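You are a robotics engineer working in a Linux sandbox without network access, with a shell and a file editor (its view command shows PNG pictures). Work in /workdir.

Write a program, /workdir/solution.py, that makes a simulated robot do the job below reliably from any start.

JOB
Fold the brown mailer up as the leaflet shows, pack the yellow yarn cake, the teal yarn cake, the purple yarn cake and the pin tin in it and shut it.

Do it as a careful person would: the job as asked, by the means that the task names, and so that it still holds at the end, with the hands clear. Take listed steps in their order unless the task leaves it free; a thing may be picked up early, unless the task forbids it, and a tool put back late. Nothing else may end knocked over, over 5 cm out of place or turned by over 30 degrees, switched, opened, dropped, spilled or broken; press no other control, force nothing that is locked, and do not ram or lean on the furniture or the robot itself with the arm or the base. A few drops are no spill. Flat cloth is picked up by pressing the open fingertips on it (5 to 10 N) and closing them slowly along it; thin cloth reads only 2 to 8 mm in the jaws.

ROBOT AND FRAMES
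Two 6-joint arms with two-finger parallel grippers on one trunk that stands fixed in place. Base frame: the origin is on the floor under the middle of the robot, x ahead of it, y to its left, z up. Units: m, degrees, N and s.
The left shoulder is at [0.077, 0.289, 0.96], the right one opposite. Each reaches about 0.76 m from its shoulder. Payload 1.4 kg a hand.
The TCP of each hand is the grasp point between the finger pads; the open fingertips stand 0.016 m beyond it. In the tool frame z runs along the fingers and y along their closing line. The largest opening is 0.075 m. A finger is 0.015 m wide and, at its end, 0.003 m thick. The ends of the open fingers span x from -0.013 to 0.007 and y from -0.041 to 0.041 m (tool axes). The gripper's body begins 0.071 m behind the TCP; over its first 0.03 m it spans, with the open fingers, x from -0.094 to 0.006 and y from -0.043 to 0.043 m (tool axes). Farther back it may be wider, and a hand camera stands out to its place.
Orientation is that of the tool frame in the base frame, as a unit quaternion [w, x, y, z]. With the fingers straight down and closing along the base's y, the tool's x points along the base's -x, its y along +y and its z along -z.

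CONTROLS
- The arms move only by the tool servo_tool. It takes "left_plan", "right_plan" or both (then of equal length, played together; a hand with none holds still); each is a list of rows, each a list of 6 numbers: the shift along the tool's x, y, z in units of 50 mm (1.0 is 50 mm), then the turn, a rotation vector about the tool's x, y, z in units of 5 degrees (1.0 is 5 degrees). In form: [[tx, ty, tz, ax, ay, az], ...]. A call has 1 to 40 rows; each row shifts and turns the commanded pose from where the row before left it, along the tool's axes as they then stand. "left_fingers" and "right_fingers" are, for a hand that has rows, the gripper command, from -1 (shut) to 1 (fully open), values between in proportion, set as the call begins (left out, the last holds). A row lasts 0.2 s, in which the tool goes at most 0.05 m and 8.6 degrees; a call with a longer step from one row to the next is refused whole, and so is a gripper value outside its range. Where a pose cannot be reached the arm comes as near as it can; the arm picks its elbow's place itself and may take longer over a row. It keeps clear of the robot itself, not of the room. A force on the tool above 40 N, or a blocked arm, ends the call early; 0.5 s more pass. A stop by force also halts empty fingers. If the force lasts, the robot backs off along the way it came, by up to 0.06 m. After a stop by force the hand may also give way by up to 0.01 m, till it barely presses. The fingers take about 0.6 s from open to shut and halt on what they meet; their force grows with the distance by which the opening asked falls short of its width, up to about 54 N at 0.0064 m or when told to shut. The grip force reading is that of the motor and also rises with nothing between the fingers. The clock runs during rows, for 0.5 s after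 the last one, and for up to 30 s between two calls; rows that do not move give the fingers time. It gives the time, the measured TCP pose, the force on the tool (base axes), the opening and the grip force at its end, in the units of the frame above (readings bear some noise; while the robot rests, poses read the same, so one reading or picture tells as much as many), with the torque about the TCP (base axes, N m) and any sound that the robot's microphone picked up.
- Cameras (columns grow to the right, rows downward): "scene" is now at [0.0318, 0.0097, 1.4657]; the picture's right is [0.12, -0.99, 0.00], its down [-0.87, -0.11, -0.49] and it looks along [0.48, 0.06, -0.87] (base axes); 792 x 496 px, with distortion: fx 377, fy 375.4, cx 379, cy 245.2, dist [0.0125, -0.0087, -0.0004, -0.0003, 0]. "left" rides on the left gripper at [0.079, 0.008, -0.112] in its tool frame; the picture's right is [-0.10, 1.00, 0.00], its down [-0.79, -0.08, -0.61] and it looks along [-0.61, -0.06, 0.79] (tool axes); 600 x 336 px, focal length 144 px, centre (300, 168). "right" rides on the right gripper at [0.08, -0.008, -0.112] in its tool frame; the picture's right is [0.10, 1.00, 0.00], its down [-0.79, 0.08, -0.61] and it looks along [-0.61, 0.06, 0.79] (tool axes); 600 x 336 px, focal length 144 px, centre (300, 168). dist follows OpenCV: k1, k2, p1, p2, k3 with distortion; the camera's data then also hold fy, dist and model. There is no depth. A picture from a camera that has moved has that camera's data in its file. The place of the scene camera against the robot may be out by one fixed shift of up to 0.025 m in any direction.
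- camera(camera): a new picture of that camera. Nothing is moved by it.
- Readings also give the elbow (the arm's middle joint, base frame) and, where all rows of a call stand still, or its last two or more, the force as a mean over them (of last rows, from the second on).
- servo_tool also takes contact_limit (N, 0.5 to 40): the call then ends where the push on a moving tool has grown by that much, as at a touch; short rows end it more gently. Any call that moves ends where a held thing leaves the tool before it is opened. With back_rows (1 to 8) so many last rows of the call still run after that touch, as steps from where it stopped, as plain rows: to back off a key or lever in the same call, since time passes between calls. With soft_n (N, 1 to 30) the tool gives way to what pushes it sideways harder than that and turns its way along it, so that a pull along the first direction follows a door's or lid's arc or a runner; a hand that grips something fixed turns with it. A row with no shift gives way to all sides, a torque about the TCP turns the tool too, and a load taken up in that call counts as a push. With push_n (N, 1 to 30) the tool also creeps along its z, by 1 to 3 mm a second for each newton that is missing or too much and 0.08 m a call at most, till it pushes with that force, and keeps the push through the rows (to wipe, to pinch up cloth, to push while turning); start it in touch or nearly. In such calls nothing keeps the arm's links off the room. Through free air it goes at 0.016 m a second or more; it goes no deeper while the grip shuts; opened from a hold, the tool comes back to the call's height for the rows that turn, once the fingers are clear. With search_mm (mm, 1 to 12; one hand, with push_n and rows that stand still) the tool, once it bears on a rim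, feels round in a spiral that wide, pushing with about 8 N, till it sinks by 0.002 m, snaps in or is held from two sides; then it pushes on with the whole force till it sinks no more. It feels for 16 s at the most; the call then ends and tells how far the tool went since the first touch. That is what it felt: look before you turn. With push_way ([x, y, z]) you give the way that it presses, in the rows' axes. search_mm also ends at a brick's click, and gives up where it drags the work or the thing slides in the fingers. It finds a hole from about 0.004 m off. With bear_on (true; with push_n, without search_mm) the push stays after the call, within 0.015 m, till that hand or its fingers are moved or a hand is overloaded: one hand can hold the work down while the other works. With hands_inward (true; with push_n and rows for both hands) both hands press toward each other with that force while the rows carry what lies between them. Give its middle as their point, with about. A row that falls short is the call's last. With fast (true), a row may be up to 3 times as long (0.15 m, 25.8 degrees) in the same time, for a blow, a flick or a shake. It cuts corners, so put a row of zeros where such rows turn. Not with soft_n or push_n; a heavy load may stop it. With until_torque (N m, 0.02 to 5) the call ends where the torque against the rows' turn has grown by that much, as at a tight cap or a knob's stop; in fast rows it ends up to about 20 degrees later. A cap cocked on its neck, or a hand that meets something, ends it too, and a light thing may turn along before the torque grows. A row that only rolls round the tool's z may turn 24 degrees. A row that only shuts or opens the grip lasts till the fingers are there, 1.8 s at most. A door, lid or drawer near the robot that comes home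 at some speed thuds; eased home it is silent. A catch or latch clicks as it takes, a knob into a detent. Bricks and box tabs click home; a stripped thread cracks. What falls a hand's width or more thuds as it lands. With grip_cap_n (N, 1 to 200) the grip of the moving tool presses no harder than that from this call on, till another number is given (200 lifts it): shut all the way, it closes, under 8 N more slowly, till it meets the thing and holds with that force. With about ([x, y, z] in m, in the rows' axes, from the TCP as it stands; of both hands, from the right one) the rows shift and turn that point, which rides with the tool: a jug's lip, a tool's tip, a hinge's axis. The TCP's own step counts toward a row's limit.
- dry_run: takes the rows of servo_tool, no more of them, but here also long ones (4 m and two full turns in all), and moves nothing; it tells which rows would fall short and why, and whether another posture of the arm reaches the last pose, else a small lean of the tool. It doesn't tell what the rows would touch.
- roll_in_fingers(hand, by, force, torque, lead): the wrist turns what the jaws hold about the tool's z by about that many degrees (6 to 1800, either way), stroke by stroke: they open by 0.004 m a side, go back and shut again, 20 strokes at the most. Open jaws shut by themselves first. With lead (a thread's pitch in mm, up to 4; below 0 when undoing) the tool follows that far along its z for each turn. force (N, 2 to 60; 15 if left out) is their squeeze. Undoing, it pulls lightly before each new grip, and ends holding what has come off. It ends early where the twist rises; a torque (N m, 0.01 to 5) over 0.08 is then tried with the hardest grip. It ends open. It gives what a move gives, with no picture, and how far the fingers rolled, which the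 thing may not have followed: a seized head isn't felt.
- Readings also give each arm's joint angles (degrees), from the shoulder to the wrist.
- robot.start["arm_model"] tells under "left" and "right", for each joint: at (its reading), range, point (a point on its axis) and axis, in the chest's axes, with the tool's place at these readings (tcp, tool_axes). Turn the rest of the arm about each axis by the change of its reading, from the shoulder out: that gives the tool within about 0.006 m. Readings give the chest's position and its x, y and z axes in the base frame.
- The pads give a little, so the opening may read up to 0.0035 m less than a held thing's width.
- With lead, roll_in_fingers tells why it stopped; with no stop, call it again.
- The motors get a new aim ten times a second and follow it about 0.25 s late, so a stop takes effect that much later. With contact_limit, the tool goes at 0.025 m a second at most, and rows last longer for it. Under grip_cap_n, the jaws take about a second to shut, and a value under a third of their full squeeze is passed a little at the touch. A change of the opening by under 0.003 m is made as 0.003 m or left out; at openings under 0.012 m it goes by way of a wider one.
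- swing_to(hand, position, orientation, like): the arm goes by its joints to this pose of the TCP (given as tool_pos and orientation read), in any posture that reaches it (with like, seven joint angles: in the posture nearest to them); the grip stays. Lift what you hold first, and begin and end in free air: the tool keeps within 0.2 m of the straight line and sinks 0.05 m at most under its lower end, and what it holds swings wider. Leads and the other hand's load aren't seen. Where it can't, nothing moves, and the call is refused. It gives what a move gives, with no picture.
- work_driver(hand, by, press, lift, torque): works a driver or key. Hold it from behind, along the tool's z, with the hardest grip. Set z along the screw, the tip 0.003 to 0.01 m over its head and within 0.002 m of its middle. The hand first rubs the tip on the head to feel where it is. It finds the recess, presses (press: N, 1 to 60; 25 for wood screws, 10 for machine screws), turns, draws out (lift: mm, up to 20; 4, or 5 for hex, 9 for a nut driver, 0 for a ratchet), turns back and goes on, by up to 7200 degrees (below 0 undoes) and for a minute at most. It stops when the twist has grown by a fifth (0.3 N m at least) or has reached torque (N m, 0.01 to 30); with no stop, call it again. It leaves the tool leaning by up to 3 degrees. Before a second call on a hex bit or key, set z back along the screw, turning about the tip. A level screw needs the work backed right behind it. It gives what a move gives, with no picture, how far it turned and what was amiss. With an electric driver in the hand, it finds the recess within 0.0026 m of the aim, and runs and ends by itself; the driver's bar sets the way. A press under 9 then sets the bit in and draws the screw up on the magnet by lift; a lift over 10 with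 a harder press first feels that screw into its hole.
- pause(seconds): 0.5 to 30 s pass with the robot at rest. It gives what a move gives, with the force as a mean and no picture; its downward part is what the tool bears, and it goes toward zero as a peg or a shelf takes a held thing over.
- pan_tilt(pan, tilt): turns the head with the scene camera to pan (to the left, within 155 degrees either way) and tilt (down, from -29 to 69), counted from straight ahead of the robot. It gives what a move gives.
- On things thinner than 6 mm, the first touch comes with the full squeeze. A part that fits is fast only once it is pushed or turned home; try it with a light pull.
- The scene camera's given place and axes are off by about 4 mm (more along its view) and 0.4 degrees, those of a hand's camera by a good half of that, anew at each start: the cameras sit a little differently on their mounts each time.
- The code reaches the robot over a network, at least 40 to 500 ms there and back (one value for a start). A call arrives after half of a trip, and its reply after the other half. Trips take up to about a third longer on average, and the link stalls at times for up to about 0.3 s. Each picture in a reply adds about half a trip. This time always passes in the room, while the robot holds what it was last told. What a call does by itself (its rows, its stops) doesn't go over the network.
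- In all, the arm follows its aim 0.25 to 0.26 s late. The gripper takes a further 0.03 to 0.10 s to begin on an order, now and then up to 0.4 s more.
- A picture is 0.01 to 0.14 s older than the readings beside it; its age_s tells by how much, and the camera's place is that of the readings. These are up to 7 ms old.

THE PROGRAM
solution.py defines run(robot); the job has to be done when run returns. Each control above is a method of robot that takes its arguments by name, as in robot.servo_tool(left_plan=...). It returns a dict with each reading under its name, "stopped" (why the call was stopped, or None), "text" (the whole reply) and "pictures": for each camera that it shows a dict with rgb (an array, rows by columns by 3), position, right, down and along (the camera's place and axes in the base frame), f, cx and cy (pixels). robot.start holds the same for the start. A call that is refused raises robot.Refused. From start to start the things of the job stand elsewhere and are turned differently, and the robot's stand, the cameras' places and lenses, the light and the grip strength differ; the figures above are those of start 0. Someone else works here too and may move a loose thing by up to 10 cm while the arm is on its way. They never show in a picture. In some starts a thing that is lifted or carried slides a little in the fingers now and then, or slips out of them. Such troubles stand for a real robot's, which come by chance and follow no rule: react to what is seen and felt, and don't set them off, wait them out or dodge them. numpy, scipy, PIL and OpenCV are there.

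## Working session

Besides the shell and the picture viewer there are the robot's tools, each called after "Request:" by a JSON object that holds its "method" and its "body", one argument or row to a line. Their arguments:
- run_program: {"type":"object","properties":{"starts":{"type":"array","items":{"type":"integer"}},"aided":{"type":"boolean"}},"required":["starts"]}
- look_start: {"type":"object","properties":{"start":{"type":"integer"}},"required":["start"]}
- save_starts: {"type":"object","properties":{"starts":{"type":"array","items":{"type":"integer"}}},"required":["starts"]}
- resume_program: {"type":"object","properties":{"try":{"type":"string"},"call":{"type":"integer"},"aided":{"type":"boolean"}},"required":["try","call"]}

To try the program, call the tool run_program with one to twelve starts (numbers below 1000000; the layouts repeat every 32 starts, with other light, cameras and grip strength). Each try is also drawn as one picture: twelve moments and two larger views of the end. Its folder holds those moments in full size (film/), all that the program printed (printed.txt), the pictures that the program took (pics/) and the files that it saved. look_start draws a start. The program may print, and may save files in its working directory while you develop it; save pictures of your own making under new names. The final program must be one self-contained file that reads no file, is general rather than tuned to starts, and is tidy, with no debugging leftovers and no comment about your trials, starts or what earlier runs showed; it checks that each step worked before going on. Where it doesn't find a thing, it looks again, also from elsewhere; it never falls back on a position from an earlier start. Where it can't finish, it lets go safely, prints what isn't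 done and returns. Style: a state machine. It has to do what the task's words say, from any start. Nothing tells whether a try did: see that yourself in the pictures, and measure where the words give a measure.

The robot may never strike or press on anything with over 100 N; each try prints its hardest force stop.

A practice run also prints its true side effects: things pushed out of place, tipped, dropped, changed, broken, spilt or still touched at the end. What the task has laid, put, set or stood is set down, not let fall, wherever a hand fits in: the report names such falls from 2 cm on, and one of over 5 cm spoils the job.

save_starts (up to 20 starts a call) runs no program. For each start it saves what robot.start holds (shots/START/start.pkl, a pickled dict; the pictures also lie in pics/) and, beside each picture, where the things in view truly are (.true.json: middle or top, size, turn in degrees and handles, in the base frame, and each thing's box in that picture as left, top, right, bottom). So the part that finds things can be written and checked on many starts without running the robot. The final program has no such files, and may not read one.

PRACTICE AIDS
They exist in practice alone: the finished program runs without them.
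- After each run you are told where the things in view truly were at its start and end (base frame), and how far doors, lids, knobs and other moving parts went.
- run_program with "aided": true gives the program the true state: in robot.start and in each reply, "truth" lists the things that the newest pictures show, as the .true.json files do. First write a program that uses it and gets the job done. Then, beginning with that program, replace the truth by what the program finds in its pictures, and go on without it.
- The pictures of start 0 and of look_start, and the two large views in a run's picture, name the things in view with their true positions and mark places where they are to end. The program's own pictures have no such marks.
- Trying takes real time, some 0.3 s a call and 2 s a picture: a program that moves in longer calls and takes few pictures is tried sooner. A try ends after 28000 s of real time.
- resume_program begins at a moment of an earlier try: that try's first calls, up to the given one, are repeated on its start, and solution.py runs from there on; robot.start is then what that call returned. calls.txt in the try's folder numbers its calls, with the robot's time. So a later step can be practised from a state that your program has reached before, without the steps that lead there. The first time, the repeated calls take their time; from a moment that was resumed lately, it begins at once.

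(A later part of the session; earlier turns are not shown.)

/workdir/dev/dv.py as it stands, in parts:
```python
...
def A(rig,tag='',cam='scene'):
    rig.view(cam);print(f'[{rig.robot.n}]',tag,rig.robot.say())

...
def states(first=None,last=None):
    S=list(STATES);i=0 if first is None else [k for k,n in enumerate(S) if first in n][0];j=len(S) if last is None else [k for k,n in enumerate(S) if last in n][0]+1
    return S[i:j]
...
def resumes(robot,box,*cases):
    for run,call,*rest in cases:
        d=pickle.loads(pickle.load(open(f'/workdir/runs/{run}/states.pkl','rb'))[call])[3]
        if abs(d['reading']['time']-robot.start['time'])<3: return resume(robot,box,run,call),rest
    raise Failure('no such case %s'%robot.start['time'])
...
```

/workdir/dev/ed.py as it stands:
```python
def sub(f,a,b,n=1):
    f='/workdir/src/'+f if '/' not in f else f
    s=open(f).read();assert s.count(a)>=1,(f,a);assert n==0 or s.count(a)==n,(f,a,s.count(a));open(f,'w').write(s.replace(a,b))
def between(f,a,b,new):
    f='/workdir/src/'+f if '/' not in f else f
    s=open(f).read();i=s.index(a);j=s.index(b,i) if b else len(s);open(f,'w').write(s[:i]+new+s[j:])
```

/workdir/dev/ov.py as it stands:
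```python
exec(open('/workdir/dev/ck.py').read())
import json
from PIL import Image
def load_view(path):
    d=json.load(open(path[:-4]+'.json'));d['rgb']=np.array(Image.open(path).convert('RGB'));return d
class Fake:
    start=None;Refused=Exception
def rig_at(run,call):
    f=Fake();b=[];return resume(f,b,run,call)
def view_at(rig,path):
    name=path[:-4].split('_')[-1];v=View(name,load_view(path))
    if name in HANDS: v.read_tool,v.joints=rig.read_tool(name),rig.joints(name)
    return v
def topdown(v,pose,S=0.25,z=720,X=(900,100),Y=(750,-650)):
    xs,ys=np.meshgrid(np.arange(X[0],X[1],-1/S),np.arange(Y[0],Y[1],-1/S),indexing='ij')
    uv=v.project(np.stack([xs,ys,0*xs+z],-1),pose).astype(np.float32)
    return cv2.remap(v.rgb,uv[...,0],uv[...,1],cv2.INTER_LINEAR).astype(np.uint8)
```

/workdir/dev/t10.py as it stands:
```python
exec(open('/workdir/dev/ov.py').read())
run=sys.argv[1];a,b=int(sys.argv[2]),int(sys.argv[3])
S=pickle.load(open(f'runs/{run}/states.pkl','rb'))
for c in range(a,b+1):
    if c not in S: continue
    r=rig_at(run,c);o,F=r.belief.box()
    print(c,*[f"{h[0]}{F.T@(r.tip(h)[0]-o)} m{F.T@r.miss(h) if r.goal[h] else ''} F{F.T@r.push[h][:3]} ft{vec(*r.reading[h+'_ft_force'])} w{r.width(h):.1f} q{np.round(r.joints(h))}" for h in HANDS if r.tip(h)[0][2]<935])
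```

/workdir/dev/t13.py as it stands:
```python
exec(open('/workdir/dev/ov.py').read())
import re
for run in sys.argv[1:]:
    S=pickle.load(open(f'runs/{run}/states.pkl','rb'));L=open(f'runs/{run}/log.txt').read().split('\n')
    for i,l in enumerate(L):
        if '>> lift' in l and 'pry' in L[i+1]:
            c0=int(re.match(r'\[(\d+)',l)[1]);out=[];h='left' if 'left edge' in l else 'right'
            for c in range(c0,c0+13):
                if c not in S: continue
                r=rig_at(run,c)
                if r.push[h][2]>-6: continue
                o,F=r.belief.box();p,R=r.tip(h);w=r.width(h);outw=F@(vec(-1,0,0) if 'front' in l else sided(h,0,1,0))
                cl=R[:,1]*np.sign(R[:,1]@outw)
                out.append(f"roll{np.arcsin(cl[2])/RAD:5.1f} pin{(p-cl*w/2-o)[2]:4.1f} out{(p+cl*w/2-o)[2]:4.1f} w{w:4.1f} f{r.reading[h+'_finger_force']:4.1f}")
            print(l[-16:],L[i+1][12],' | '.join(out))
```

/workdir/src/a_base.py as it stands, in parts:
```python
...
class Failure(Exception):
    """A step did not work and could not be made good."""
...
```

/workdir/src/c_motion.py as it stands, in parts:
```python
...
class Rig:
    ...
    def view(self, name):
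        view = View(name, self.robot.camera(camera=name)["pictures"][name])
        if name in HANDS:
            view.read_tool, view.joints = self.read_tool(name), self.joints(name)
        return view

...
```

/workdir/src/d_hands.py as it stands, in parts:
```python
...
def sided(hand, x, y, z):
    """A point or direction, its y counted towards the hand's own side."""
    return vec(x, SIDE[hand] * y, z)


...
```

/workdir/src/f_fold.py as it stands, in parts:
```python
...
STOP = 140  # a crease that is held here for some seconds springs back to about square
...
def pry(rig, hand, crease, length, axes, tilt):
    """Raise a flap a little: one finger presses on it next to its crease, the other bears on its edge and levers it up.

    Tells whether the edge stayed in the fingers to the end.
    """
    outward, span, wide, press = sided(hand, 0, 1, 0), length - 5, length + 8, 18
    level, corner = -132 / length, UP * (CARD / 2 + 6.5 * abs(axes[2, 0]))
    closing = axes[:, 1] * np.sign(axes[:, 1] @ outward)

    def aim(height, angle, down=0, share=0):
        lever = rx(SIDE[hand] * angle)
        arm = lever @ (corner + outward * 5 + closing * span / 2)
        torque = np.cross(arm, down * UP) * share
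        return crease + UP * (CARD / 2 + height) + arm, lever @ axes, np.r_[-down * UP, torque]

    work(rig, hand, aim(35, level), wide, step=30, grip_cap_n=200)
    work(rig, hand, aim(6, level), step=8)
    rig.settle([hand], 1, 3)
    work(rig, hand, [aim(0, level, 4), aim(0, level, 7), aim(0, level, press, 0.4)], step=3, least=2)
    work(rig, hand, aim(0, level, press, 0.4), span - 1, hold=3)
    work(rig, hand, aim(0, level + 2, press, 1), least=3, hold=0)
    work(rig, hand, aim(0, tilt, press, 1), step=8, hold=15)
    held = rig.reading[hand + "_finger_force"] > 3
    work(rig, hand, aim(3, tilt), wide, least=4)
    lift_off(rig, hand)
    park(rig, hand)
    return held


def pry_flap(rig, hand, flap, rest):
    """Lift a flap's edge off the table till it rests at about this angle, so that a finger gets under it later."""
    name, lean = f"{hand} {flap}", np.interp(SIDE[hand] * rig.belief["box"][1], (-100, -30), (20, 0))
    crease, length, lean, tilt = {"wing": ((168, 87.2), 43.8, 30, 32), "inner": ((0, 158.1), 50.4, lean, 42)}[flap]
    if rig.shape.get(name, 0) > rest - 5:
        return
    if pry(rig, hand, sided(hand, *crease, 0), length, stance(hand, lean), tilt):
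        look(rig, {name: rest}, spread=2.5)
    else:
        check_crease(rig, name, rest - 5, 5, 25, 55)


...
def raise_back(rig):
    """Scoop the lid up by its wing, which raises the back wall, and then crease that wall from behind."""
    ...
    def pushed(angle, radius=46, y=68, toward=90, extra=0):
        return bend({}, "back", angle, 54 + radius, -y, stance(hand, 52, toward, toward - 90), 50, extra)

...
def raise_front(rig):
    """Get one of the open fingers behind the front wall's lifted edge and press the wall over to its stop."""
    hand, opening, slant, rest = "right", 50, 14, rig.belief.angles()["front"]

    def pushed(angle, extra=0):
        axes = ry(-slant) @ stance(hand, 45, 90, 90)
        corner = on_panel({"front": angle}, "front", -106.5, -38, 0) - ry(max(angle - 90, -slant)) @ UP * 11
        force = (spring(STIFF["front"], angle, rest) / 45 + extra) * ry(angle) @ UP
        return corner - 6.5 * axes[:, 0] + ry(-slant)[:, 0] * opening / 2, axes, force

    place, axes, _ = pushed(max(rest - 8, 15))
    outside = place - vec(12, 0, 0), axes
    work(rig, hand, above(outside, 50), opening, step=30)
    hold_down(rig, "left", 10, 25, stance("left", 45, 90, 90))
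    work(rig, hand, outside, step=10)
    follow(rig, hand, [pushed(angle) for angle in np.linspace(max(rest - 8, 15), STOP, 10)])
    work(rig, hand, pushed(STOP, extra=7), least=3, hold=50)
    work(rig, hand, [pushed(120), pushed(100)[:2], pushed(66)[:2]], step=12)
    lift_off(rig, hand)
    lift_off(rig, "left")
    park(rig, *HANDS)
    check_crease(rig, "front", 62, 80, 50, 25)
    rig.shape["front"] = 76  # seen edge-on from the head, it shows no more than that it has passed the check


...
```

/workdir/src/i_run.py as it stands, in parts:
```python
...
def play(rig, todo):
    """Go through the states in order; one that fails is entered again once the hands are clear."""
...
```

View /workdir/dev/m.png

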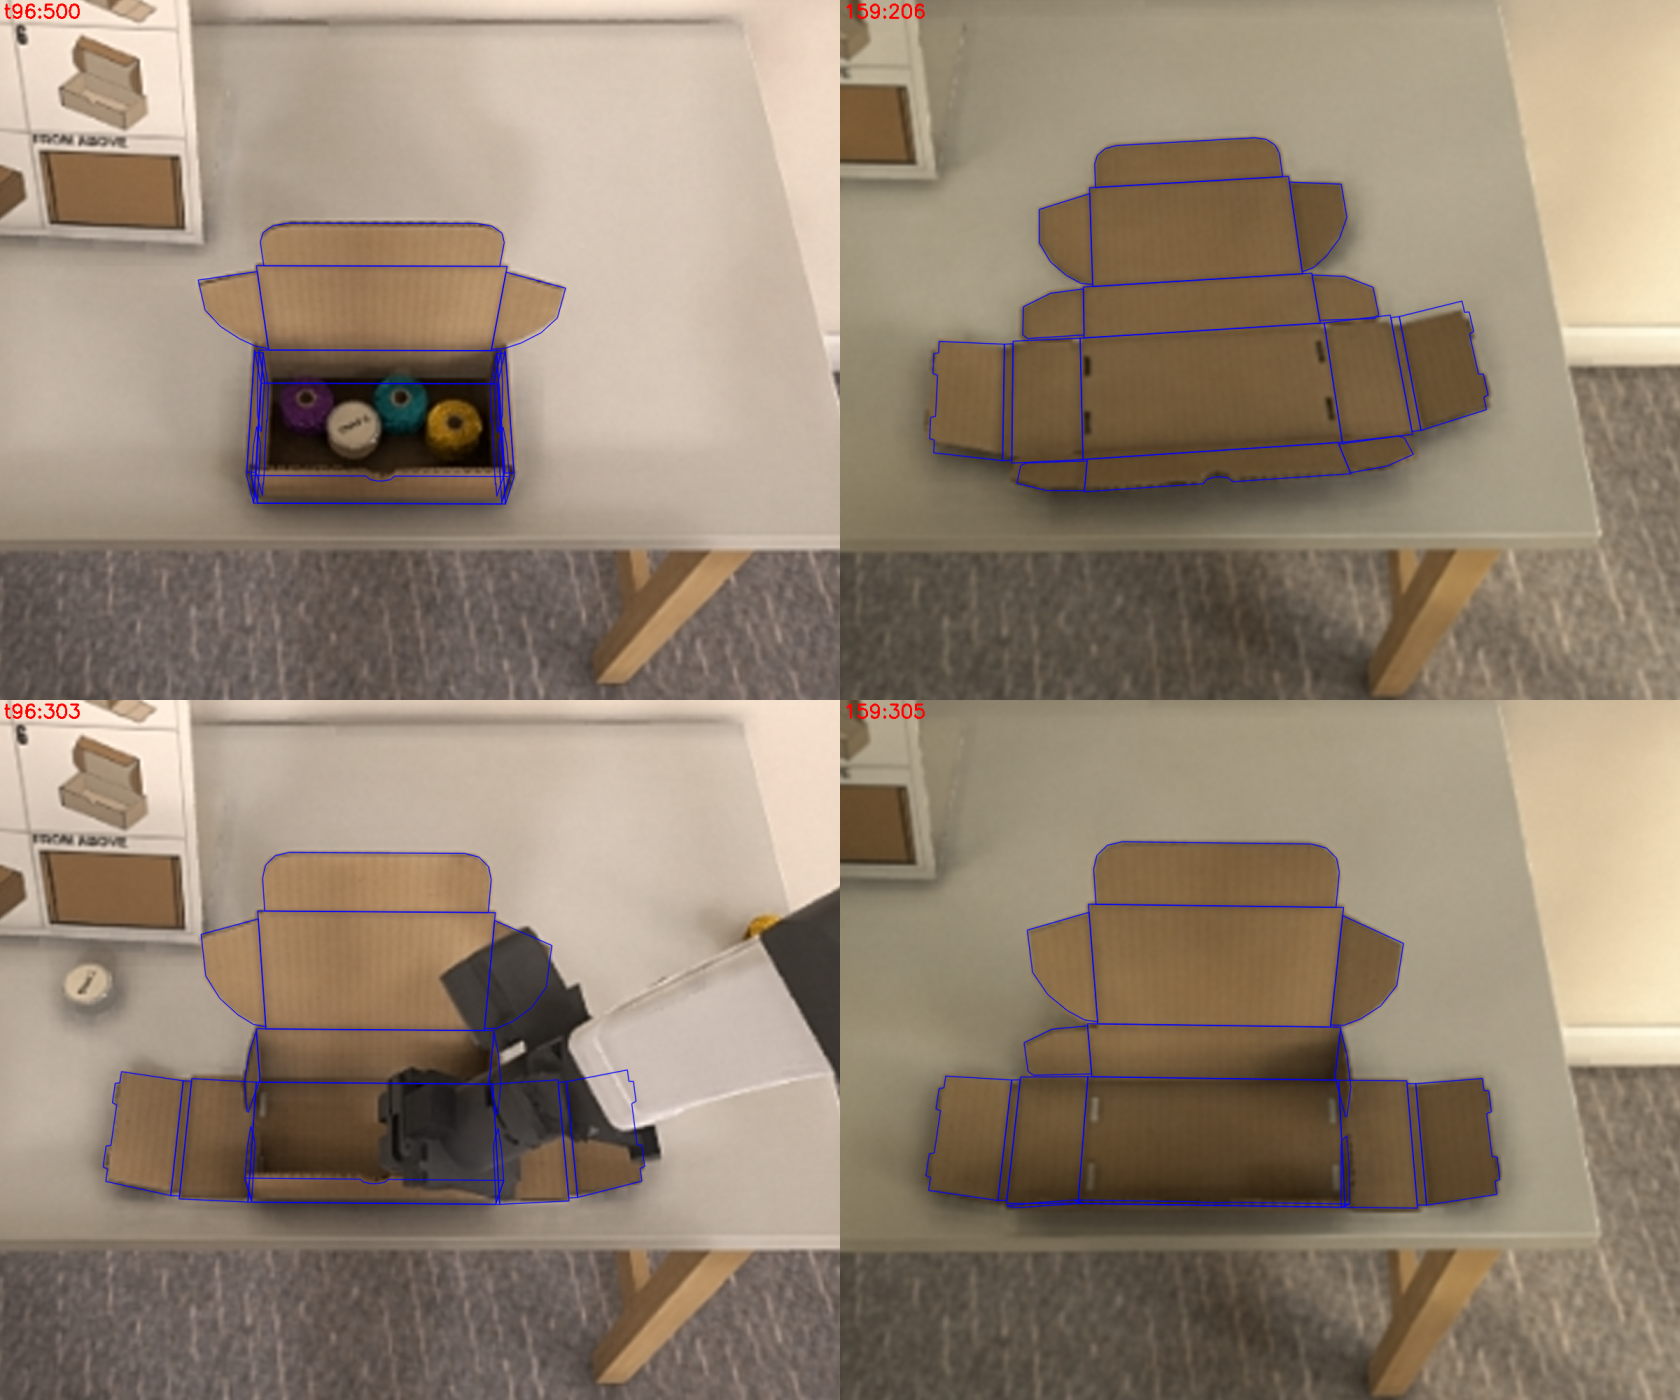

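```bash
cd /workdir; python3 dev/t10.py 122_start159 177 205 | cut -c1-260; echo; python3 dev/t10.py 122_start159 216 224 | cut -c1-260; ls runs/122_start159/film
```

```text
177
178 l[-78.4  39.9  32.6] m[ 0.4  0.1 -1.7] F[0. 0. 0.] ft[-2.1  2.2  0.7] w0.0 q[ 42.  33. 115.  12.  77. -46.]
179 l[-80.8  41.8   7. ] m[ 2.8 -1.8 -0. ] F[0. 0. 0.] ft[ 0.2 -0.2  1.8] w0.0 q[ 42.  37. 116.   7.  76. -47.]
180 l[-84.4  46.4   1.7] m[ 6.4 -6.4  4.3] F[  0.   0. -18.] ft[-0.5 -1.6 16.6] w0.0 q[ 42.  37. 117.   8.  77. -47.]
181 l[-84.4  46.4   1.7] m[ 6.4 -6.4  4.2] F[  0.   0. -18.] ft[ 0.2 -2.3 17.9] w0.0 q[ 42.  37. 117.   8.  77. -47.] r[ 152.4 -146.5   70.7] m[ 2.1 -1.5  3.8] F[0. 0. 0.] ft[-5.7  0.8  0.7] w71.7 q[-5. 65. 68. 23. 29. 22.]
182 l[-84.4  46.3   1.7] m[ 6.4 -6.3  4.3] F[  0.   0. -18.] ft[ 0.  -2.2 18.1] w0.0 q[ 42.  37. 117.   8.  77. -47.] r[ 153.9 -127.7   34.5] m[0.7 1.7 0.5] F[0. 0. 0.] ft[-0.5  0.   1.7] w71.7 q[-3. 70. 69. 13. 29. 27.]
183 l[-84.1  46.5   1.8] m[ 6.1 -6.5  4.2] F[  0.   0. -18.] ft[-0.2 -1.3 18. ] w0.0 q[ 42.  37. 117.   8.  77. -47.] r[150.7 -47.   35.8] m[1.8 0.  0.1] F[-0.   1.5  0. ] ft[ 4.2 -1.9 -2.8] w71.7 q[ 6. 68. 74. -2. 34. 41.]
184 l[-84.1  46.5   1.8] m[ 6.1 -6.5  4.2] F[  0.   0. -18.] ft[ 0.  -1.8 18.1] w0.0 q[ 42.  37. 117.   8.  77. -47.] r[ 21.2 -50.9 198.8] m[-1.2  3.9  7.7] F[-0.6 -0.   0.1] ft[ 4.6 -2.2 -3.3] w71.9 q[ 10.  17. 137. -48.  42.  36.]
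185 l[-83.8  46.5   1.8] m[ 5.8 -6.5  4.2] F[  0.   0. -18.] ft[-1.4 -2.  17.8] w0.0 q[ 42.  37. 117.   7.  77. -47.] r[ 148.6 -147.5   45.5] m[-0.1 -0.5  2.6] F[0. 0. 0.] ft[-6.6  1.8  2.5] w71.7 q[-5. 66. 74. 13. 28. 23.]
186 l[-83.9  46.4   1.9] m[ 5.9 -6.4  4.1] F[  0.   0. -18.] ft[ 0.7 -1.5 18.1] w0.0 q[ 42.  37. 117.   7.  77. -47.] r[ 141.5 -182.8  107. ] m[-3.3 -0.2  0.8] F[0. 0. 0.] ft[ 0.2  0.9 -2.3] w71.7 q[-9. 58. 73. 27. 27. 15.]
187 l[-80.4  54.7  74.8] m[-1.5 -0.  -0.4] F[0. 0. 0.] ft[-0.5  0.7 -2.5] w0.0 q[ 40.  25. 116.  19.  76. -48.] r[ 139.9 -183.   107.6] m[-1.7  0.   0.2] F[0. 0. 0.] ft[-0.9  1.2 -2.3] w71.7 q[-9. 58. 73. 28. 27. 15.]
188
189
190
191 l[-25.9  30.8  30.8] m[ 0.9 -0.8 -0.8] F[0. 0. 0.] ft[-1.6  2.4  1.5] w0.0 q[ 56.  46. 106.   3. 124. -41.]
192 l[-25.9  30.1   6.9] m[ 0.9 -0.1 -0.9] F[0. 0. 0.] ft[-2.4  3.5  2.2] w0.0 q[ 56.  50. 106.  -1. 124. -41.]
193 l[-31.8  32.2  -1.2] m[ 6.8 -2.2  6.2] F[  0.   0. -18.] ft[ 2.2 -0.8 17. ] w0.0 q[ 56.  50. 106.  -1. 123. -40.]
194 l[-31.8  32.1  -1.2] m[ 6.8 -2.1  6.2] F[  0.   0. -18.] ft[ 2.1 -0.3 17.8] w0.0 q[ 56.  50. 106.  -1. 123. -40.] r[ 153.4 -147.8   70.4] m[ 1.1 -0.2  4. ] F[0. 0. 0.] ft[-6.6  1.   1.7] w71.7 q[-4. 71. 56. 32. 28. 19.]
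195 l[-31.8  32.1  -1.2] m[ 6.8 -2.1  6.2] F[  0.   0. -18.] ft[ 2.3  0.  17.7] w0.0 q[ 56.  50. 106.  -1. 123. -40.] r[ 153.  -126.2   34.4] m[1.6 0.2 0.6] F[0. 0. 0.] ft[-0.3 -1.5  2.2] w71.7 q[-2. 74. 59. 21. 28. 24.]
196 l[-31.7  32.1  -1.1] m[ 6.7 -2.1  6.1] F[  0.   0. -18.] ft[ 2.1  0.4 18.5] w0.0 q[ 56.  50. 106.  -1. 123. -40.] r[158.4 -55.8  35.7] m[-5.8  8.8  0.3] F[0.  1.5 0. ] ft[ 7.5 -3.5 -2.3] w71.7 q[ 6. 72. 65.  5. 34. 38.]
197 l[-36.1  32.3   4.7] m[11.1 -2.3  0.3] F[  0.   0. -18.] ft[-1.6 -1.1 20.7] w0.0 q[ 57.  50. 106.   1. 125. -40.] r[ 60.5 -69.7  98.7] m[-33.   22.7  -7. ] F[-2.4  0.  -0.6] ft[ 7.4 -5.7 -2.9] w72.2 q[  8.  45. 132. -76.  44.  32.]
198 l[-32.1  34.2  -1.2] m[ 7.1 -4.2  6.2] F[  0.   0. -18.] ft[ 0.8 -0.1 17.3] w0.0 q[ 56.  51. 106.  -1. 124. -39.] r[ 117.5 -133.4   79.3] m[-1.   0.4 -2.7] F[0. 0. 0.] ft[-4.   1.7  1.1] w71.7 q[ -3.  54.  95. -12.  28.  24.]
199 l[-32.1  34.1  -1.2] m[ 7.1 -4.1  6.2] F[  0.   0. -18.] ft[ 1.   0.2 18.2] w0.0 q[ 56.  51. 106.  -1. 124. -39.] r[ 161.7 -159.9   19.1] m[-12.8  -0.1 -12.1] F[0. 0. 0.] ft[-6.1  2.7  4.8] w0.0 q[-4. 84. 34. 47. 35.  8.]
200 l[-32.3  34.1  -1.2] m[ 7.3 -4.1  6.2] F[  0.   0. -18.] ft[ 1.2 -0.2 18.3] w0.0 q[ 56.  50. 106.  -1. 124. -39.] r[  0.6 -71.2  18.1] m[22.9  3.2 18.7] F[-2.8  0.  -3.3] ft[ 4.9 -1.1 -3. ] w0.0 q[ 9. 57. 91. 24. 38. 10.]
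201 l[-32.3  34.1  -1.2] m[ 7.3 -4.1  6.2] F[  0.   0. -18.] ft[ 0.8 -0.2 17.8] w0.0 q[ 56.  50. 106.  -1. 124. -39.] r[-15.  -76.6  11.3] m[38.6  8.6 25.5] F[-4.7 -0.  -5.6] ft[0.2 0.  2. ] w0.0 q[ 9. 57. 92. 27. 40. 10.]
202 l[-32.3  34.1  -1.2] m[ 7.3 -4.1  6.2] F[  0.   0. -18.] ft[ 0.1  0.1 19.6] w0.0 q[ 56.  50. 106.  -1. 124. -39.] r[  95.1 -170.3   46.7] m[-0.   0.3 -0.7] F[0. 0. 0.] ft[-8.4  2.6  2.3] w0.0 q[ -4.  75.  46.  62.  36. -10.]
203 l[-32.3  34.1  -1.2] m[ 7.3 -4.1  6.2] F[  0.   0. -18.] ft[ 0.7 -0.1 18.6] w0.0 q[ 56.  50. 106.  -1. 124. -39.] r[ 100.8 -201.4  113. ] m[-5.7  0.7 -4.1] F[0. 0. 0.] ft[-0.3  1.2  0.8] w0.0 q[ -8.  73.  35.  78.  37. -15.]
204 l[-49.4  26.8  75.4] m[-0.6  3.2 -5. ] F[0. 0. 0.] ft[ 2.  -3.1 -2. ] w0.0 q[ 59.  37. 109.  10. 126. -37.] r[  96.3 -201.2  107.3] m[-1.2  0.5  1.6] F[0. 0. 0.] ft[-7.1  2.5  0.9] w0.0 q[ -8.  74.  35.  79.  37. -16.]
205

216
217 l[-22.9  30.9  31.3] m[-2.1 -0.9 -1.3] F[0. 0. 0.] ft[-2.   3.4  1.5] w0.0 q[ 57.  45. 108.   2. 124. -40.]
218 l[-24.9  32.1   7.1] m[-0.1 -2.1 -1.1] F[0. 0. 0.] ft[-1.1  2.   1.6] w0.0 q[ 57.  49. 107.  -1. 125. -40.]
219 l[-30.2  32.9  -0.8] m[ 5.2 -2.9  5.8] F[  0.   0. -18.] ft[ 1.8 -1.1 15.6] w0.0 q[ 57.  50. 108.  -1. 123. -39.]
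220 l[-30.1  32.9  -0.9] m[ 5.1 -2.9  5.9] F[  0.   0. -18.] ft[ 2.1 -0.2 17. ] w0.0 q[ 57.  50. 108.  -1. 123. -39.] r[ 152.8 -150.7   67.4] m[1.8 2.7 7.1] F[0. 0. 0.] ft[-6.5  0.9  0.9] w72.2 q[-5. 69. 61. 29. 28. 18.]
221 l[-30.1  32.9  -0.9] m[ 5.1 -2.9  5.9] F[  0.   0. -18.] ft[ 2.4 -0.5 17.5] w0.0 q[ 57.  50. 108.  -1. 123. -39.] r[ 153.1 -128.1   34.7] m[1.5 2.1 0.3] F[0. 0. 0.] ft[ 0.2 -1.7  2.4] w72.1 q[-2. 72. 64. 19. 28. 24.]
222 l[-30.2  32.9  -0.8] m[ 5.2 -2.9  5.8] F[  0.   0. -18.] ft[ 1.3  0.3 17.6] w0.0 q[ 57.  50. 108.  -1. 123. -39.] r[151.7 -43.7  36. ] m[ 0.8 -3.3 -0. ] F[-0.   1.5  0. ] ft[ 5.3 -0.1 -2.7] w72.2 q[ 7. 70. 70.  1. 33. 39.]
223 l[-31.1  32.6  -0.8] m[ 6.1 -2.6  5.8] F[  0.   0. -18.] ft[ 0.8 -0.5 17.7] w0.0 q[ 57.  50. 108.  -1. 123. -39.] r[ 38.3 -53.8  93.7] m[-10.8   6.8  -2.1] F[-2.4  0.  -0.6] ft[ 6.3 -2.9 -3. ] w72.4 q[ 10.  45. 135. -77.  41.  34.]
224 l[-31.   32.6  -0.8] m[ 6.  -2.6  5.8] F[  0.   0. -18.] ft[ 1.2 -0.3 17.5] w0.0 q[ 57.  50. 108.  -1. 123. -39.] r[ 115.9 -134.9   74.5] m[0.6 1.9 2. ] F[0. 0. 0.] ft[-1.2  1.7  0. ] w72.2 q[ -3.  53.  98. -13.  28.  23.]
00_0s.png
01_73s.png
02_224s.png
03_306s.png
04_425s.png
05_593s.png
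06_677s.png
07_794s.png
08_843s.png
09_956s.png
10_1068s.png
11_1101s.png
```

```bash
cd /workdir; python3 dev/t13.py 122_start149 122_start159 122_start128 122_start132 | cut -c1-330; python3 dev/t10.py 122_start149 121 134 | cut -c1-200; tail -n 16 runs/122_start149/log.txt | cut -c1-150
```

```text
t the lid's edge F roll -2.8 pin-0.4 out-3.0 w51.8 f 0.0 | roll -3.0 pin 0.3 out-1.7 w38.5 f 4.8 | roll -1.2 pin 0.5 out-0.3 w38.1 f 3.9 | roll 31.4 pin-0.2 out19.2 w37.1 f 0.0
t the lid's edge F roll -2.9 pin-0.1 out-2.7 w52.2 f 0.2 | roll -2.9 pin 0.1 out-1.9 w39.2 f 7.1 | roll -0.9 pin 0.2 out-0.4 w38.8 f 5.0 | roll 31.4 pin-0.4 out19.0 w37.4 f 0.1
t the lid's edge F roll -2.9 pin-0.5 out-3.1 w52.2 f 0.0 | roll -3.2 pin 0.1 out-2.1 w39.5 f 7.1 | roll -1.0 pin 0.3 out-0.3 w39.2 f 5.5 | roll 31.4 pin-0.4 out19.2 w37.8 f 0.1
t the lid's edge F roll -2.7 pin-0.2 out-2.7 w51.4 f 0.0 | roll -2.7 pin 0.3 out-1.5 w38.5 f 4.5 | roll -0.8 pin 0.4 out-0.1 w38.1 f 3.7 | roll 31.3 pin-0.2 out18.9 w36.7 f 0.0
t the lid's edge F roll -2.3 pin 0.6 out-1.5 w52.0 f 0.0 | roll -2.4 pin 1.9 out 0.3 w39.1 f 5.6 | roll -1.1 pin 1.1 out 0.3 w38.9 f 5.6 | roll 31.5 pin 0.7 out20.4 w37.6 f 0.0
t the lid's edge T roll -2.5 pin 0.4 out-1.8 w51.3 f 0.0 | roll -2.8 pin 0.9 out-1.0 w38.9 f 8.5 | roll -1.0 pin 0.9 out 0.2 w38.9 f 8.7 | roll 31.9 pin 1.8 out22.3 w38.8 f 8.4
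t the right edge T roll -2.2 pin-0.1 out-2.4 w58.7 f 0.0 | roll -2.1 pin 0.2 out-1.6 w46.9 f12.6 | roll -0.3 pin 0.2 out-0.0 w46.9 f12.0 | roll 41.2 pin 1.5 out32.3 w46.7 f11.7
ft the left edge T roll -2.3 pin-0.4 out-2.7 w58.3 f 0.1 | roll -2.5 pin-0.3 out-2.4 w46.6 f12.7 | roll -0.9 pin-0.2 out-1.0 w46.6 f13.0 | roll 40.2 pin 0.5 out30.4 w46.4 f11.9
t the lid's edge T roll -2.4 pin 0.7 out-1.4 w52.0 f 0.1 | roll -2.6 pin 0.8 out-1.0 w39.8 f10.1 | roll -0.9 pin 0.7 out 0.1 w39.8 f 9.5 | roll 30.6 pin 0.7 out20.9 w39.5 f 9.0
t the right edge T roll -2.3 pin-0.5 out-2.8 w58.5 f 0.0 | roll -2.4 pin-0.7 out-2.7 w46.8 f12.4 | roll -0.6 pin-0.3 out-0.9 w46.8 f13.1 | roll 42.1 pin 0.2 out31.4 w46.5 f12.1
ft the left edge T roll -2.0 pin-0.8 out-2.8 w58.5 f 0.1 | roll -2.1 pin-0.5 out-2.2 w47.3 f14.0 | roll -0.2 pin-0.3 out-0.5 w46.5 f10.1 | roll 41.9 pin 1.3 out32.3 w46.3 f 9.1
t the lid's edge T roll -2.4 pin 1.0 out-1.1 w51.4 f 0.1 | roll -2.5 pin 1.3 out-0.4 w39.2 f 9.6 | roll -1.1 pin 1.3 out 0.5 w38.9 f 7.1 | roll 31.8 pin 1.9 out22.4 w38.9 f 6.2
t the right edge T roll -2.2 pin-0.0 out-2.3 w58.5 f 0.0 | roll -2.3 pin 0.1 out-1.8 w46.6 f12.6 | roll -0.2 pin 0.3 out 0.2 w46.6 f11.6 | roll 41.9 pin 1.6 out32.4 w46.2 f10.9
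ft the left edge T roll -2.4 pin-1.3 out-3.7 w58.8 f 0.0 | roll -2.6 pin-0.8 out-3.0 w46.6 f12.7 | roll -0.5 pin-0.9 out-1.3 w46.6 f11.8 | roll 41.1 pin 0.8 out31.4 w46.6 f10.6
121
122 r[ 170.7 -109.8   41. ] m[-2.7 -2.1 -1. ] F[0. 0. 0.] ft[-5.1 -1.6  2.9] w51.8 q[11. 41. 99.  6. 91.  4.]
123 r[ 167.5 -109.9   10.3] m[ 0.5 -1.9  0.6] F[0. 0. 0.] ft[-0.7 -0.5  2.3] w51.8 q[ 11.  45. 100.   1.  91.   4.]
126 r[ 168.3 -111.1   11.1] m[-0.3 -0.7 -0.1] F[0. 0. 0.] ft[-2.8  0.1 -0.1] w51.8 q[ 11.  45. 100.   1.  91.   4.]
127 r[ 157.3 -111.6   -1.7] m[10.7 -0.2  6.6] F[  0.   0. -18.] ft[ 1.   0.9 14.1] w51.8 q[ 11.  47. 100.   2.  91.   4.]
128 r[ 158.2 -111.6   -0.7] m[ 9.8 -0.2  5.6] F[  0.   0. -18.] ft[ 2.   2.4 10.3] w38.5 q[ 11.  46. 100.   2.  90.   4.]
129 r[ 156.7 -111.7    0.1] m[11.3  0.1  5.8] F[  0.   0. -18.] ft[1.  0.2 6.5] w38.1 q[ 12.  46. 100.   3.  92.   3.]
130 r[ 157.4 -104.2    9.5] m[10.6 -1.2  9. ] F[  0.   0. -18.] ft[-2.1 -1.5 14.9] w37.1 q[ 25.  54.  87.  16. 126.   2.]
131 r[ 170.4 -107.7   25. ] m[-2.4  2.4 -3.6] F[0. 0. 0.] ft[ 0.1 -0.7 -3. ] w52.2 q[ 25.  54.  86.  15. 128.   1.]
132 r[150.6 -87.1  86.7] m[-1.4 -1.  -0.1] F[0. 0. 0.] ft[ 1.2  0.2 -2.3] w52.2 q[ 28.  44.  87.  26. 128.   4.]
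133
134
[135] t249 >> lift the lid's edge
   pry held False ['39.2:7', '38.8:5', '37.4:0']
  [147] box[ 379. -106.    3.] e[ 0.1 -0.9 -0.4]
Could not lift the lid's edge: the right wing stands at -1 degrees only
  [148] box[ 379. -106.    3.] e[ 0.  -1.1 -0.4]
[148] t275 >> lift the lid's edge
   pry held False ['39.5:7', '39.2:6', '37.8:0']
  [161] box[ 377. -106.    2.] e[ 0.1 -0.9  0.3]
Could not lift the lid's edge: the right wing stands at -1 degrees only
  [162] box[ 377. -106.    2.] e[ 0.1 -1.   0.3]
[162] t303 >> lift the lid's edge
   pry held False ['38.5:4', '38.1:4', '36.7:0']
  [175] box[ 378. -107.    2.] e[-0.2 -0.4  0.2]
Could not lift the lid's edge: the right wing stands at -1 degrees only
Not done: lift the lid's edge; lift the right edge; lift the left edge; lift the front edge; raise the back wall; raise the front wall; fold the right
END call 175
```

```bash
cd /workdir; grep -o 'front:[0-9]*/[0-9]*\|Rfe:-[0-9]*/[-0-9]*' runs/122_start132/log.txt | tr '\n' ' '; for r in 159:242:263 128:185:206; do IFS=: read s a b <<< $r; echo; python3 dev/t10.py 122_start$s $a $b | sed 's/l\[.*r\[/r[/' | cut -c1-140; done; grep -n "raise the front" -A2 runs/122_start132/log.txt
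```

```text
Rfe:-9/-6 front:86/85 front:86/86 front:86/87 front:87/87 front:90/90 
242
243 r[-89.4 -32.5  65.9] m[-0.8 -0.9  1.5] F[0. 0. 0.] ft[-1.5 -2.2  1.9] w50.3 q[ 36.  12. 151. -27.  60. -50.]
244 r[-88.6 -30.4  67. ] m[-1.6 -3.   0.3] F[0. 0. 0.] ft[-1.3 -1.   2.5] w50.3 q[ 36.  12. 151. -27.  60. -50.]
245 r[-88.5 -30.3  67.1] m[-1.7 -3.1  0.2] F[0. 0. 0.] ft[-2.6 -1.8  1.4] w50.3 q[ 36.  12. 151. -27.  60. -50.]
246 r[-88.6 -30.   67.2] m[-1.6 -3.4  0.1] F[0. 0. 0.] ft[-0.8 -0.9  1.5] w50.3 q[ 36.  12. 151. -27.  60. -50.]
247 r[-93.9 -33.6  13.3] m[3.7 0.2 4. ] F[0. 0. 0.] ft[0.2 0.1 2.9] w50.3 q[ 36.  28. 153. -44.  60. -50.]
248 r[-79.  -31.8  13.9] m[ 0.8 -1.6  3.5] F[0. 0. 0.] ft[-3.  -0.5  2. ] w50.3 q[ 35.  29. 150. -42.  60. -51.]
249 r[-72.5 -31.4  27.3] m[-0.6 -2.   1.2] F[ 0.3 -0.2  0.7] ft[-1.7  1.5 -3.9] w50.3 q[ 34.  25. 149. -37.  59. -52.]
250 r[-66.4 -32.3  36.2] m[ 0.8 -1.1  2. ] F[ 1.  -0.4  1.4] ft[-2.   1.5 -4.1] w50.3 q[ 33.  23. 147. -32.  58. -53.]
251 r[-56.9 -32.8  44.6] m[ 0.9 -0.6  1.3] F[ 1.9 -0.5  1.7] ft[-3.1  2.2 -5.1] w50.7 q[ 32.  22. 145. -28.  58. -54.]
252 r[-48.5 -32.7  49. ] m[ 3.5 -0.7  2.1] F[ 2.6 -0.5  1.5] ft[-4.9  1.8 -4.5] w50.7 q[ 31.  22. 143. -25.  57. -55.]
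253 r[-34.2 -34.6  52.8] m[-0.7  1.2  0.5] F[ 3.4 -0.6  1.2] ft[-7.8  0.1  2.3] w50.7 q[ 29.  22. 140. -22.  57. -56.]
254 r[-31.8 -34.3  49.7] m[6.5 0.9 3.4] F[ 3.7 -0.5  0.5] ft[-8.2 -1.   3.3] w50.7 q[ 28.  23. 138. -20.  55. -57.]
255 r[-16.8 -34.   49.1] m[0.9 0.6 1.6] F[ 4.5 -0.4 -0. ] ft[-7.7 -0.5  2.6] w50.7 q[ 27.  25. 136. -20.  55. -58.]
256 r[ -4.3 -33.4  44.4] m[-3.   0.   1.8] F[ 4.5 -0.3 -0.9] ft[-8.5  0.2  3.9] w50.7 q[ 27.  28. 133. -20.  55. -59.]
257 r[  1.3 -33.2  39.6] m[-1.3 -0.2  0.2] F[ 3.8 -0.3 -1.7] ft[-7.2 -0.2  3.8] w50.7 q[ 26.  29. 132. -20.  54. -59.]
259 r[  2.3 -36.6  35.7] m[-2.3  3.2  4.1] F[ 7.4 -0.  -8.8] ft[-4.4  3.1  8.9] w50.7 q[ 26.  30. 132. -20.  55. -60.]
260 r[-49.7 -33.1  47.8] m[-1.2 -0.3  0.9] F[0. 0. 0.] ft[ 2.7  0.8 -2.7] w50.3 q[ 31.  22. 144. -26.  58. -55.]
261 r[-53.6 -57.3 114.7] m[-3.9 -3.1 -1.8] F[0. 0. 0.] ft[-0.7  0.1 -2.5] w50.3 q[ 27.   4. 144.  -7.  55. -59.]
262 r[-56.1 -58.5 113.4] m[-1.3 -1.9 -0.5] F[0. 0. 0.] ft[ 0.6  1.3 -2.6] w50.3 q[ 27.   4. 143.  -6.  55. -59.]
263

185
186 r[-89.7 -29.   69.4] m[-0.3 -4.4 -1.4] F[0. 0. 0.] ft[-1.9 -2.4  0.6] w50.2 q[ 35.  15. 146. -19.  61. -51.]
187 r[-89.1 -28.4  70. ] m[-1. -5. -2.] F[0. 0. 0.] ft[-1.9 -1.7  0.8] w50.2 q[ 35.  15. 146. -19.  61. -51.]
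188 r[-88.9 -28.2  70. ] m[-1.1 -5.2 -2. ] F[0. 0. 0.] ft[-2.2 -1.8  1.7] w50.2 q[ 35.  15. 146. -19.  61. -51.]
189 r[-88.8 -27.9  70.1] m[-1.2 -5.5 -2.1] F[0. 0. 0.] ft[-3.  -2.   1.2] w50.2 q[ 35.  15. 146. -19.  61. -51.]
190 r[-90.6 -32.   17.6] m[ 0.6 -1.4  0.3] F[0. 0. 0.] ft[0.9 0.7 2.5] w50.2 q[ 34.  29. 147. -33.  61. -51.]
191 r[-79.2 -30.4  18.8] m[ 1.2 -3.  -0.9] F[0. 0. 0.] ft[-2.1 -0.5  1.8] w50.2 q[ 33.  30. 145. -31.  60. -52.]
192 r[-73.8 -30.5  30.5] m[ 0.9 -2.9 -1.5] F[ 0.3 -0.3  0.2] ft[-1.1  0.3 -2.4] w50.2 q[ 33.  27. 144. -26.  60. -53.]
193 r[-67.6 -31.   39.1] m[ 2.3 -2.4 -0.5] F[ 1.1 -0.6  0.6] ft[-2.8  1.3 -3.6] w50.2 q[ 32.  25. 142. -22.  59. -53.]
194 r[-59.9 -33.   44.7] m[ 4.2 -0.4  1.4] F[ 2.3 -0.8  0.8] ft[-3.8  2.2 -2.7] w50.4 q[ 31.  24. 140. -18.  59. -54.]
195 r[-49.5 -33.2  50.6] m[ 4.8 -0.2  0.6] F[ 3.3 -0.9  0.6] ft[-6.9  0.6 -0.3] w50.4 q[ 29.  24. 137. -15.  58. -55.]
196 r[-36.7 -34.9  50.8] m[2.  1.5 2.6] F[ 4.3 -0.9  0.1] ft[-7.5 -1.3  1.8] w50.4 q[ 29.  26. 135. -14.  58. -56.]
197 r[-29.4 -35.2  50.7] m[4.3 1.8 2.4] F[ 4.8 -0.7 -0.4] ft[-9.3 -0.5  2.8] w50.4 q[ 28.  27. 132. -11.  57. -57.]
198 r[-16. -35.  50.] m[0.3 1.6 0.7] F[ 5.4 -0.5 -1.1] ft[-7.9 -0.7  2.1] w50.4 q[ 27.  28. 130. -11.  57. -58.]
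199 r[ -5.5 -34.9  46.1] m[-1.8  1.5  0.1] F[ 5.3 -0.4 -2. ] ft[-8.3 -1.   3.5] w50.4 q[ 26.  30. 128. -11.  57. -59.]
200 r[  2.1 -34.6  40.2] m[-2.1  1.1 -0.3] F[ 4.7 -0.2 -2.9] ft[-7.8 -1.7  3.8] w50.2 q[ 26.  32. 126. -11.  57. -59.]
202 r[  4.2 -36.   38. ] m[-4.3  2.5  1.8] F[ 7.4  0.  -8.8] ft[-4.2  2.4  6.4] w50.2 q[ 26.  33. 126. -12.  57. -59.]
203 r[-52.1 -31.6  48.1] m[ 1.2 -1.8  0.5] F[0. 0. 0.] ft[ 2.2  0.1 -2.6] w50.2 q[ 30.  25. 138. -18.  58. -55.]
204 r[-54.6 -56.3 117.9] m[-2.8 -4.1 -4.9] F[0. 0. 0.] ft[-0.9  2.  -2.5] w50.2 q[ 26.   8. 138.   0.  56. -59.]
205 r[-57.3 -57.5 116.7] m[-0.2 -2.9 -3.8] F[0. 0. 0.] ft[-0.3  0.9 -2.4] w50.2 q[ 26.   8. 138.   1.  56. -59.]
206
38:[184] t434 >> raise the front wall
39-  [206] box[407. -28.   2.] e[-12.7   1.7   0.6] Lfe:-9/-7 Rfe:-9/-6 front:?/78
40-  [207] box[407. -28.   2.] e[-12.7   1.6   0.6]
```

```bash
cd /workdir; python3 - <<'E'
exec(open('/workdir/dev/ed.py').read())
sub('f_fold.py','''    outward, span, wide, press = sided(hand, 0, 1, 0), length - 5, length + 8, 18
''','''    outward, span, wide, press = sided(hand, 0, 1, 0), length - 5, length + 10, 18
''')
sub('f_fold.py','corner + outward * 5 + closing','corner + outward * 3.5 + closing')
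sub('f_fold.py','span - 1, hold=3)','span - 1.5, hold=3)')
sub('f_fold.py','"wing": ((168, 87.2)','"wing": ((180, 87.2)')
sub('f_fold.py','pushed(STOP, extra=7)','pushed(STOP, extra=8.5)')
E
cat > solution.py <<'E'
exec(open('/workdir/dev/dv.py').read())
@dev
def run(robot,box):
    rig,r=resumes(robot,box,('122_start159',190,1),('122_start149',121,0))
    if r[0]:
        _w=work;k=[0]
        def w(*a,**kw):
            _w(*a,**kw);k[0]+=1
            if k[0] in (5,6,7): A(rig,'w%d'%k[0]);rig.view('right')
            if k[0]==8: raise Failure('enough')
        globals()['work']=w
        raise_back(rig)
    else:
        pry_flap(rig,"right","wing",15)
        play(rig,states("lift the right edge","raise the front wall"))
E
```

```text
(no output)
```

Request:
{"method": "resume_program", "body": {
  "try": "122_start159",
  "call": 190,
  "aided": true
}}

```text
start 159: the program ran to its end; ended at 406 s after 14 calls; force stops 0; side effects: yarn box is still touched; picture: runs/123_start159/film.png
truly, at the start (base frame, m): brown mailer middle [0.481, 0.11, 0.721], turned -127.0 degrees; yellow yarn cake middle [0.507, -0.214, 0.734], turned 107.0 degrees; brown mailer inside top [0.484, 0.108, 0.723], turned -127.0 degrees; teal yarn cake middle [0.425, -0.159, 0.734], turned 116.0 degrees; purple yarn cake middle [0.418, 0.38, 0.734], turned 170.0 degrees; pin tin middle [0.488, 0.392, 0.73], turned -158.0 degrees; brown mailer front wall middle [0.417, 0.159, 0.721], turned to 0.0 degrees (shut 90.0, open 0.0); brown mailer left front ear middle [0.489, 0.252, 0.721], turned to -0.0 degrees (shut 90.0, open 0.0); brown mailer right front ear middle [0.346, 0.063, 0.721], turned to -0.0 degrees (shut 90.0, open 0.0); brown mailer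 left outer wall middle [0.556, 0.21, 0.721], turned to -0.0 degrees (shut 90.0, open 0.0); brown mailer right outer wall middle [0.406, 0.01, 0.721], turned to -0.0 degrees (shut 90.0, open 0.0); brown mailer left wall top middle [0.574, 0.234, 0.721], turned to 0.0 degrees (shut 90.0, open 0.0); brown mailer right wall top middle [0.388, -0.013, 0.721], turned to 0.0 degrees (shut 90.0, open 0.0); brown mailer left inner wall middle [0.592, 0.257, 0.721], turned to 0.0 degrees (shut 90.0, open 0.0); brown mailer right inner wall middle [0.37, -0.037, 0.721], turned to 0.0 degrees (shut 90.0, open 0.0); brown mailer back wall middle [0.545, 0.062, 0.721], turned to -0.0 degrees (shut 90.0, open 0.0)
truly, at the end (base frame, m): brown mailer middle [0.433, -0.022, 0.721], turned -89.0 degrees; yellow yarn cake middle [0.362, 0.427, 0.734], turned 107.0 degrees; brown mailer inside top [0.437, -0.022, 0.723], turned -89.0 degrees; teal yarn cake middle [0.559, 0.351, 0.734], turned 118.0 degrees; purple yarn cake middle [0.418, 0.38, 0.734], turned 170.0 degrees; pin tin middle [0.488, 0.392, 0.73], turned -158.0 degrees; brown mailer right lid wing middle [0.563, -0.126, 0.798], turned to 18.5 degrees (shut 90.0, open 0.0); brown mailer front wall middle [0.355, -0.023, 0.733], turned to 25.9 degrees (shut 90.0, open 0.0); brown mailer right back ear middle [0.507, -0.14, 0.738], turned to 0.1 degrees (shut 90.0, open 0.0); brown mailer left front ear middle [0.355, 0.096, 0.733], turned to 0.1 degrees (shut 90.0, open 0.0); brown mailer left outer wall middle [0.432, 0.103, 0.722], turned to 0.8 degrees (shut 90.0, open 0.0); brown mailer back wall middle [0.507, -0.021, 0.739], turned to 42.1 degrees (shut 90.0, open 0.0); brown mailer left wall top middle [0.431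, 0.133, 0.722], turned to -0.3 degrees (shut 90.0, open 0.0); brown mailer right inner wall middle [0.435, -0.204, 0.731], turned to 20.1 degrees (shut 90.0, open 0.0); brown mailer right wall top middle [0.435, -0.177, 0.722], turned to -0.4 degrees (shut 90.0, open 0.0); brown mailer right outer wall middle [0.435, -0.147, 0.722], turned to 0.8 degrees (shut 90.0, open 0.0)
truly, parts that move: brown mailer front wall turns from 90 (shut) to 0 (open) degrees: 0 at the start, 0 to 64.1 on the way, 25.9 at the end; brown mailer left front ear turns from 90 (shut) to 0 (open) degrees: -0 at the start, -0 to 0.1 on the way, 0.1 at the end; brown mailer right front ear turns from 90 (shut) to 0 (open) degrees: -0 at the start, -0 to -0 on the way, 0 at the end; brown mailer left outer wall turns from 90 (shut) to 0 (open) degrees: -0 at the start, -0.1 to 2 on the way, 0.8 at the end; brown mailer right outer wall turns from 90 (shut) to 0 (open) degrees: -0 at the start, -0.1 to 1.5 on the way, 0.8 at the end; brown mailer left wall top turns from 90 (shut) to 0 (open) degrees: 0 at the start, -0.4 to 0.3 on the way, -0.3 at the end; brown mailer right wall top turns from 90 (shut) to 0 (open) degrees: 0 at the start, -0.4 to 0.3 on the way, -0.4 at the end; brown mailer left inner wall turns from 90 (shut) to 0 (open) degrees: 0 at the start, 0 to 43 on the way, 19.5 at the end
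FAILURE enough
END call 204
```

Request:
{"method": "resume_program", "body": {
  "try": "122_start149",
  "call": 121,
  "aided": true
}}

```text
start 149: the program ran to its end; ended at 249 s after 13 calls; force stops 0; side effects: none; picture: runs/124_start149/film.png
truly, at the start (base frame, m): brown mailer middle [0.438, -0.264, 0.721], turned -15.0 degrees; yellow yarn cake middle [0.37, -0.434, 0.734], turned 167.0 degrees; brown mailer inside top [0.439, -0.26, 0.723], turned -15.0 degrees; teal yarn cake middle [0.576, -0.459, 0.734], turned 64.0 degrees; purple yarn cake middle [0.356, 0.023, 0.734], turned -97.0 degrees; pin tin middle [0.33, 0.092, 0.73], turned -118.0 degrees; brown mailer left front ear middle [0.303, -0.309, 0.721], turned to -0.0 degrees (shut 90.0, open 0.0); brown mailer front wall middle [0.417, -0.342, 0.721], turned to 0.0 degrees (shut 90.0, open 0.0); brown mailer left lid wing middle [0.378, -0.081, 0.721], turned to 0.0 degrees (shut 90.0, open 0.0); brown mailer left outer wall middle [0.318, -0.231, 0.721], turned to -0.0 degrees (shut 90.0, open 0.0); brown mailer left wall top middle [0.289, -0.224, 0.721], turned to -0.0 degrees (shut 90.0, open 0.0); brown mailer left back ear middle [0.345, -0.157, 0.721], turned to 0.0 degrees (shut 90.0, open 0.0); brown mailer left inner wall middle [0.261, -0.216, 0.721], turned to -0.0 degrees (shut 90.0, open 0.0); brown mailer lid middle [0.48, -0.11, 0.721], turned to -0.0 degrees (shut 90.0, open 0.0); brown mailer tuck flap middle [0.5, -0.038, 0.721], turned to -0.0 degrees (shut 90.0, open 0.0); brown mailer right front ear middle [0.532, -0.372, 0.721], turned to -0.0 degrees (shut 90.0, open 0.0)
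truly, at the end (base frame, m): brown mailer middle [0.379, -0.105, 0.722], turned -87.0 degrees; yellow yarn cake middle [0.37, -0.434, 0.734], turned 167.0 degrees; brown mailer inside top [0.383, -0.105, 0.723], turned -87.0 degrees; teal yarn cake middle [0.576, -0.459, 0.734], turned 64.0 degrees; purple yarn cake middle [0.311, -0.391, 0.734], turned -81.0 degrees; pin tin middle [0.402, 0.351, 0.73], turned -117.0 degrees; brown mailer right inner wall middle [0.388, -0.289, 0.722], turned to 0.0 degrees (shut 90.0, open 0.0); brown mailer right front ear middle [0.306, -0.227, 0.722], turned to 0.1 degrees (shut 90.0, open 0.0); brown mailer right wall top middle [0.387, -0.26, 0.722], turned to 0.1 degrees (shut 90.0, open 0.0); brown mailer right outer wall middle [0.385, -0.23, 0.722], turned to 0.0 degrees (shut 90.0, open 0.0); brown mailer right back ear middle [0.464, -0.219, 0.722], turned to 0.1 degrees (shut 90.0, open 0.0); brown mailer front wall middle [0.298, -0.109, 0.722], turned to 0.0 degrees (shut 90.0, open 0.0); brown mailer right lid wing middle [0.544, -0.203, 0.722], turned to 0.0 degrees (shut 90.0, open 0.0); brown mailer left inner wall middle [0.369, 0.079, 0.722], turned to 0.0 degrees (shut 90.0, open 0.0); brown mailer back wall middle [0.459, -0.101, 0.722], turned to -0.1 degrees (shut 90.0, open 0.0); brown mailer left wall top middle [0.371, 0.05, 0.722], turned to -0.0 degrees (shut 90.0, open 0.0)
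truly, parts that move: brown mailer left front ear turns from 90 (shut) to 0 (open) degrees: -0 at the start, -0 to -0 on the way, 0 at the end; brown mailer front wall turns from 90 (shut) to 0 (open) degrees: 0 at the start, 0 to 0.1 on the way, 0 at the end; brown mailer left lid wing turns from 90 (shut) to 0 (open) degrees: 0 at the start, 0 to 0 on the way, 0 at the end; brown mailer left outer wall turns from 90 (shut) to 0 (open) degrees: -0 at the start, -0.1 to -0 on the way, 0 at the end; brown mailer left wall top turns from 90 (shut) to 0 (open) degrees: -0 at the start, -0.1 to -0 on the way, -0 at the end; brown mailer left back ear turns from 90 (shut) to 0 (open) degrees: 0 at the start, -0.1 to 0 on the way, 0 at the end; brown mailer left inner wall turns from 90 (shut) to 0 (open) degrees: -0 at the start, -0 to 0.1 on the way, 0 at the end; brown mailer lid turns from 90 (shut) to 0 (open) degrees: -0 at the start, -0 to 0.1 on the way, 0 at the end
FAILURE the right wing stands at -2 degrees only
END call 134
```

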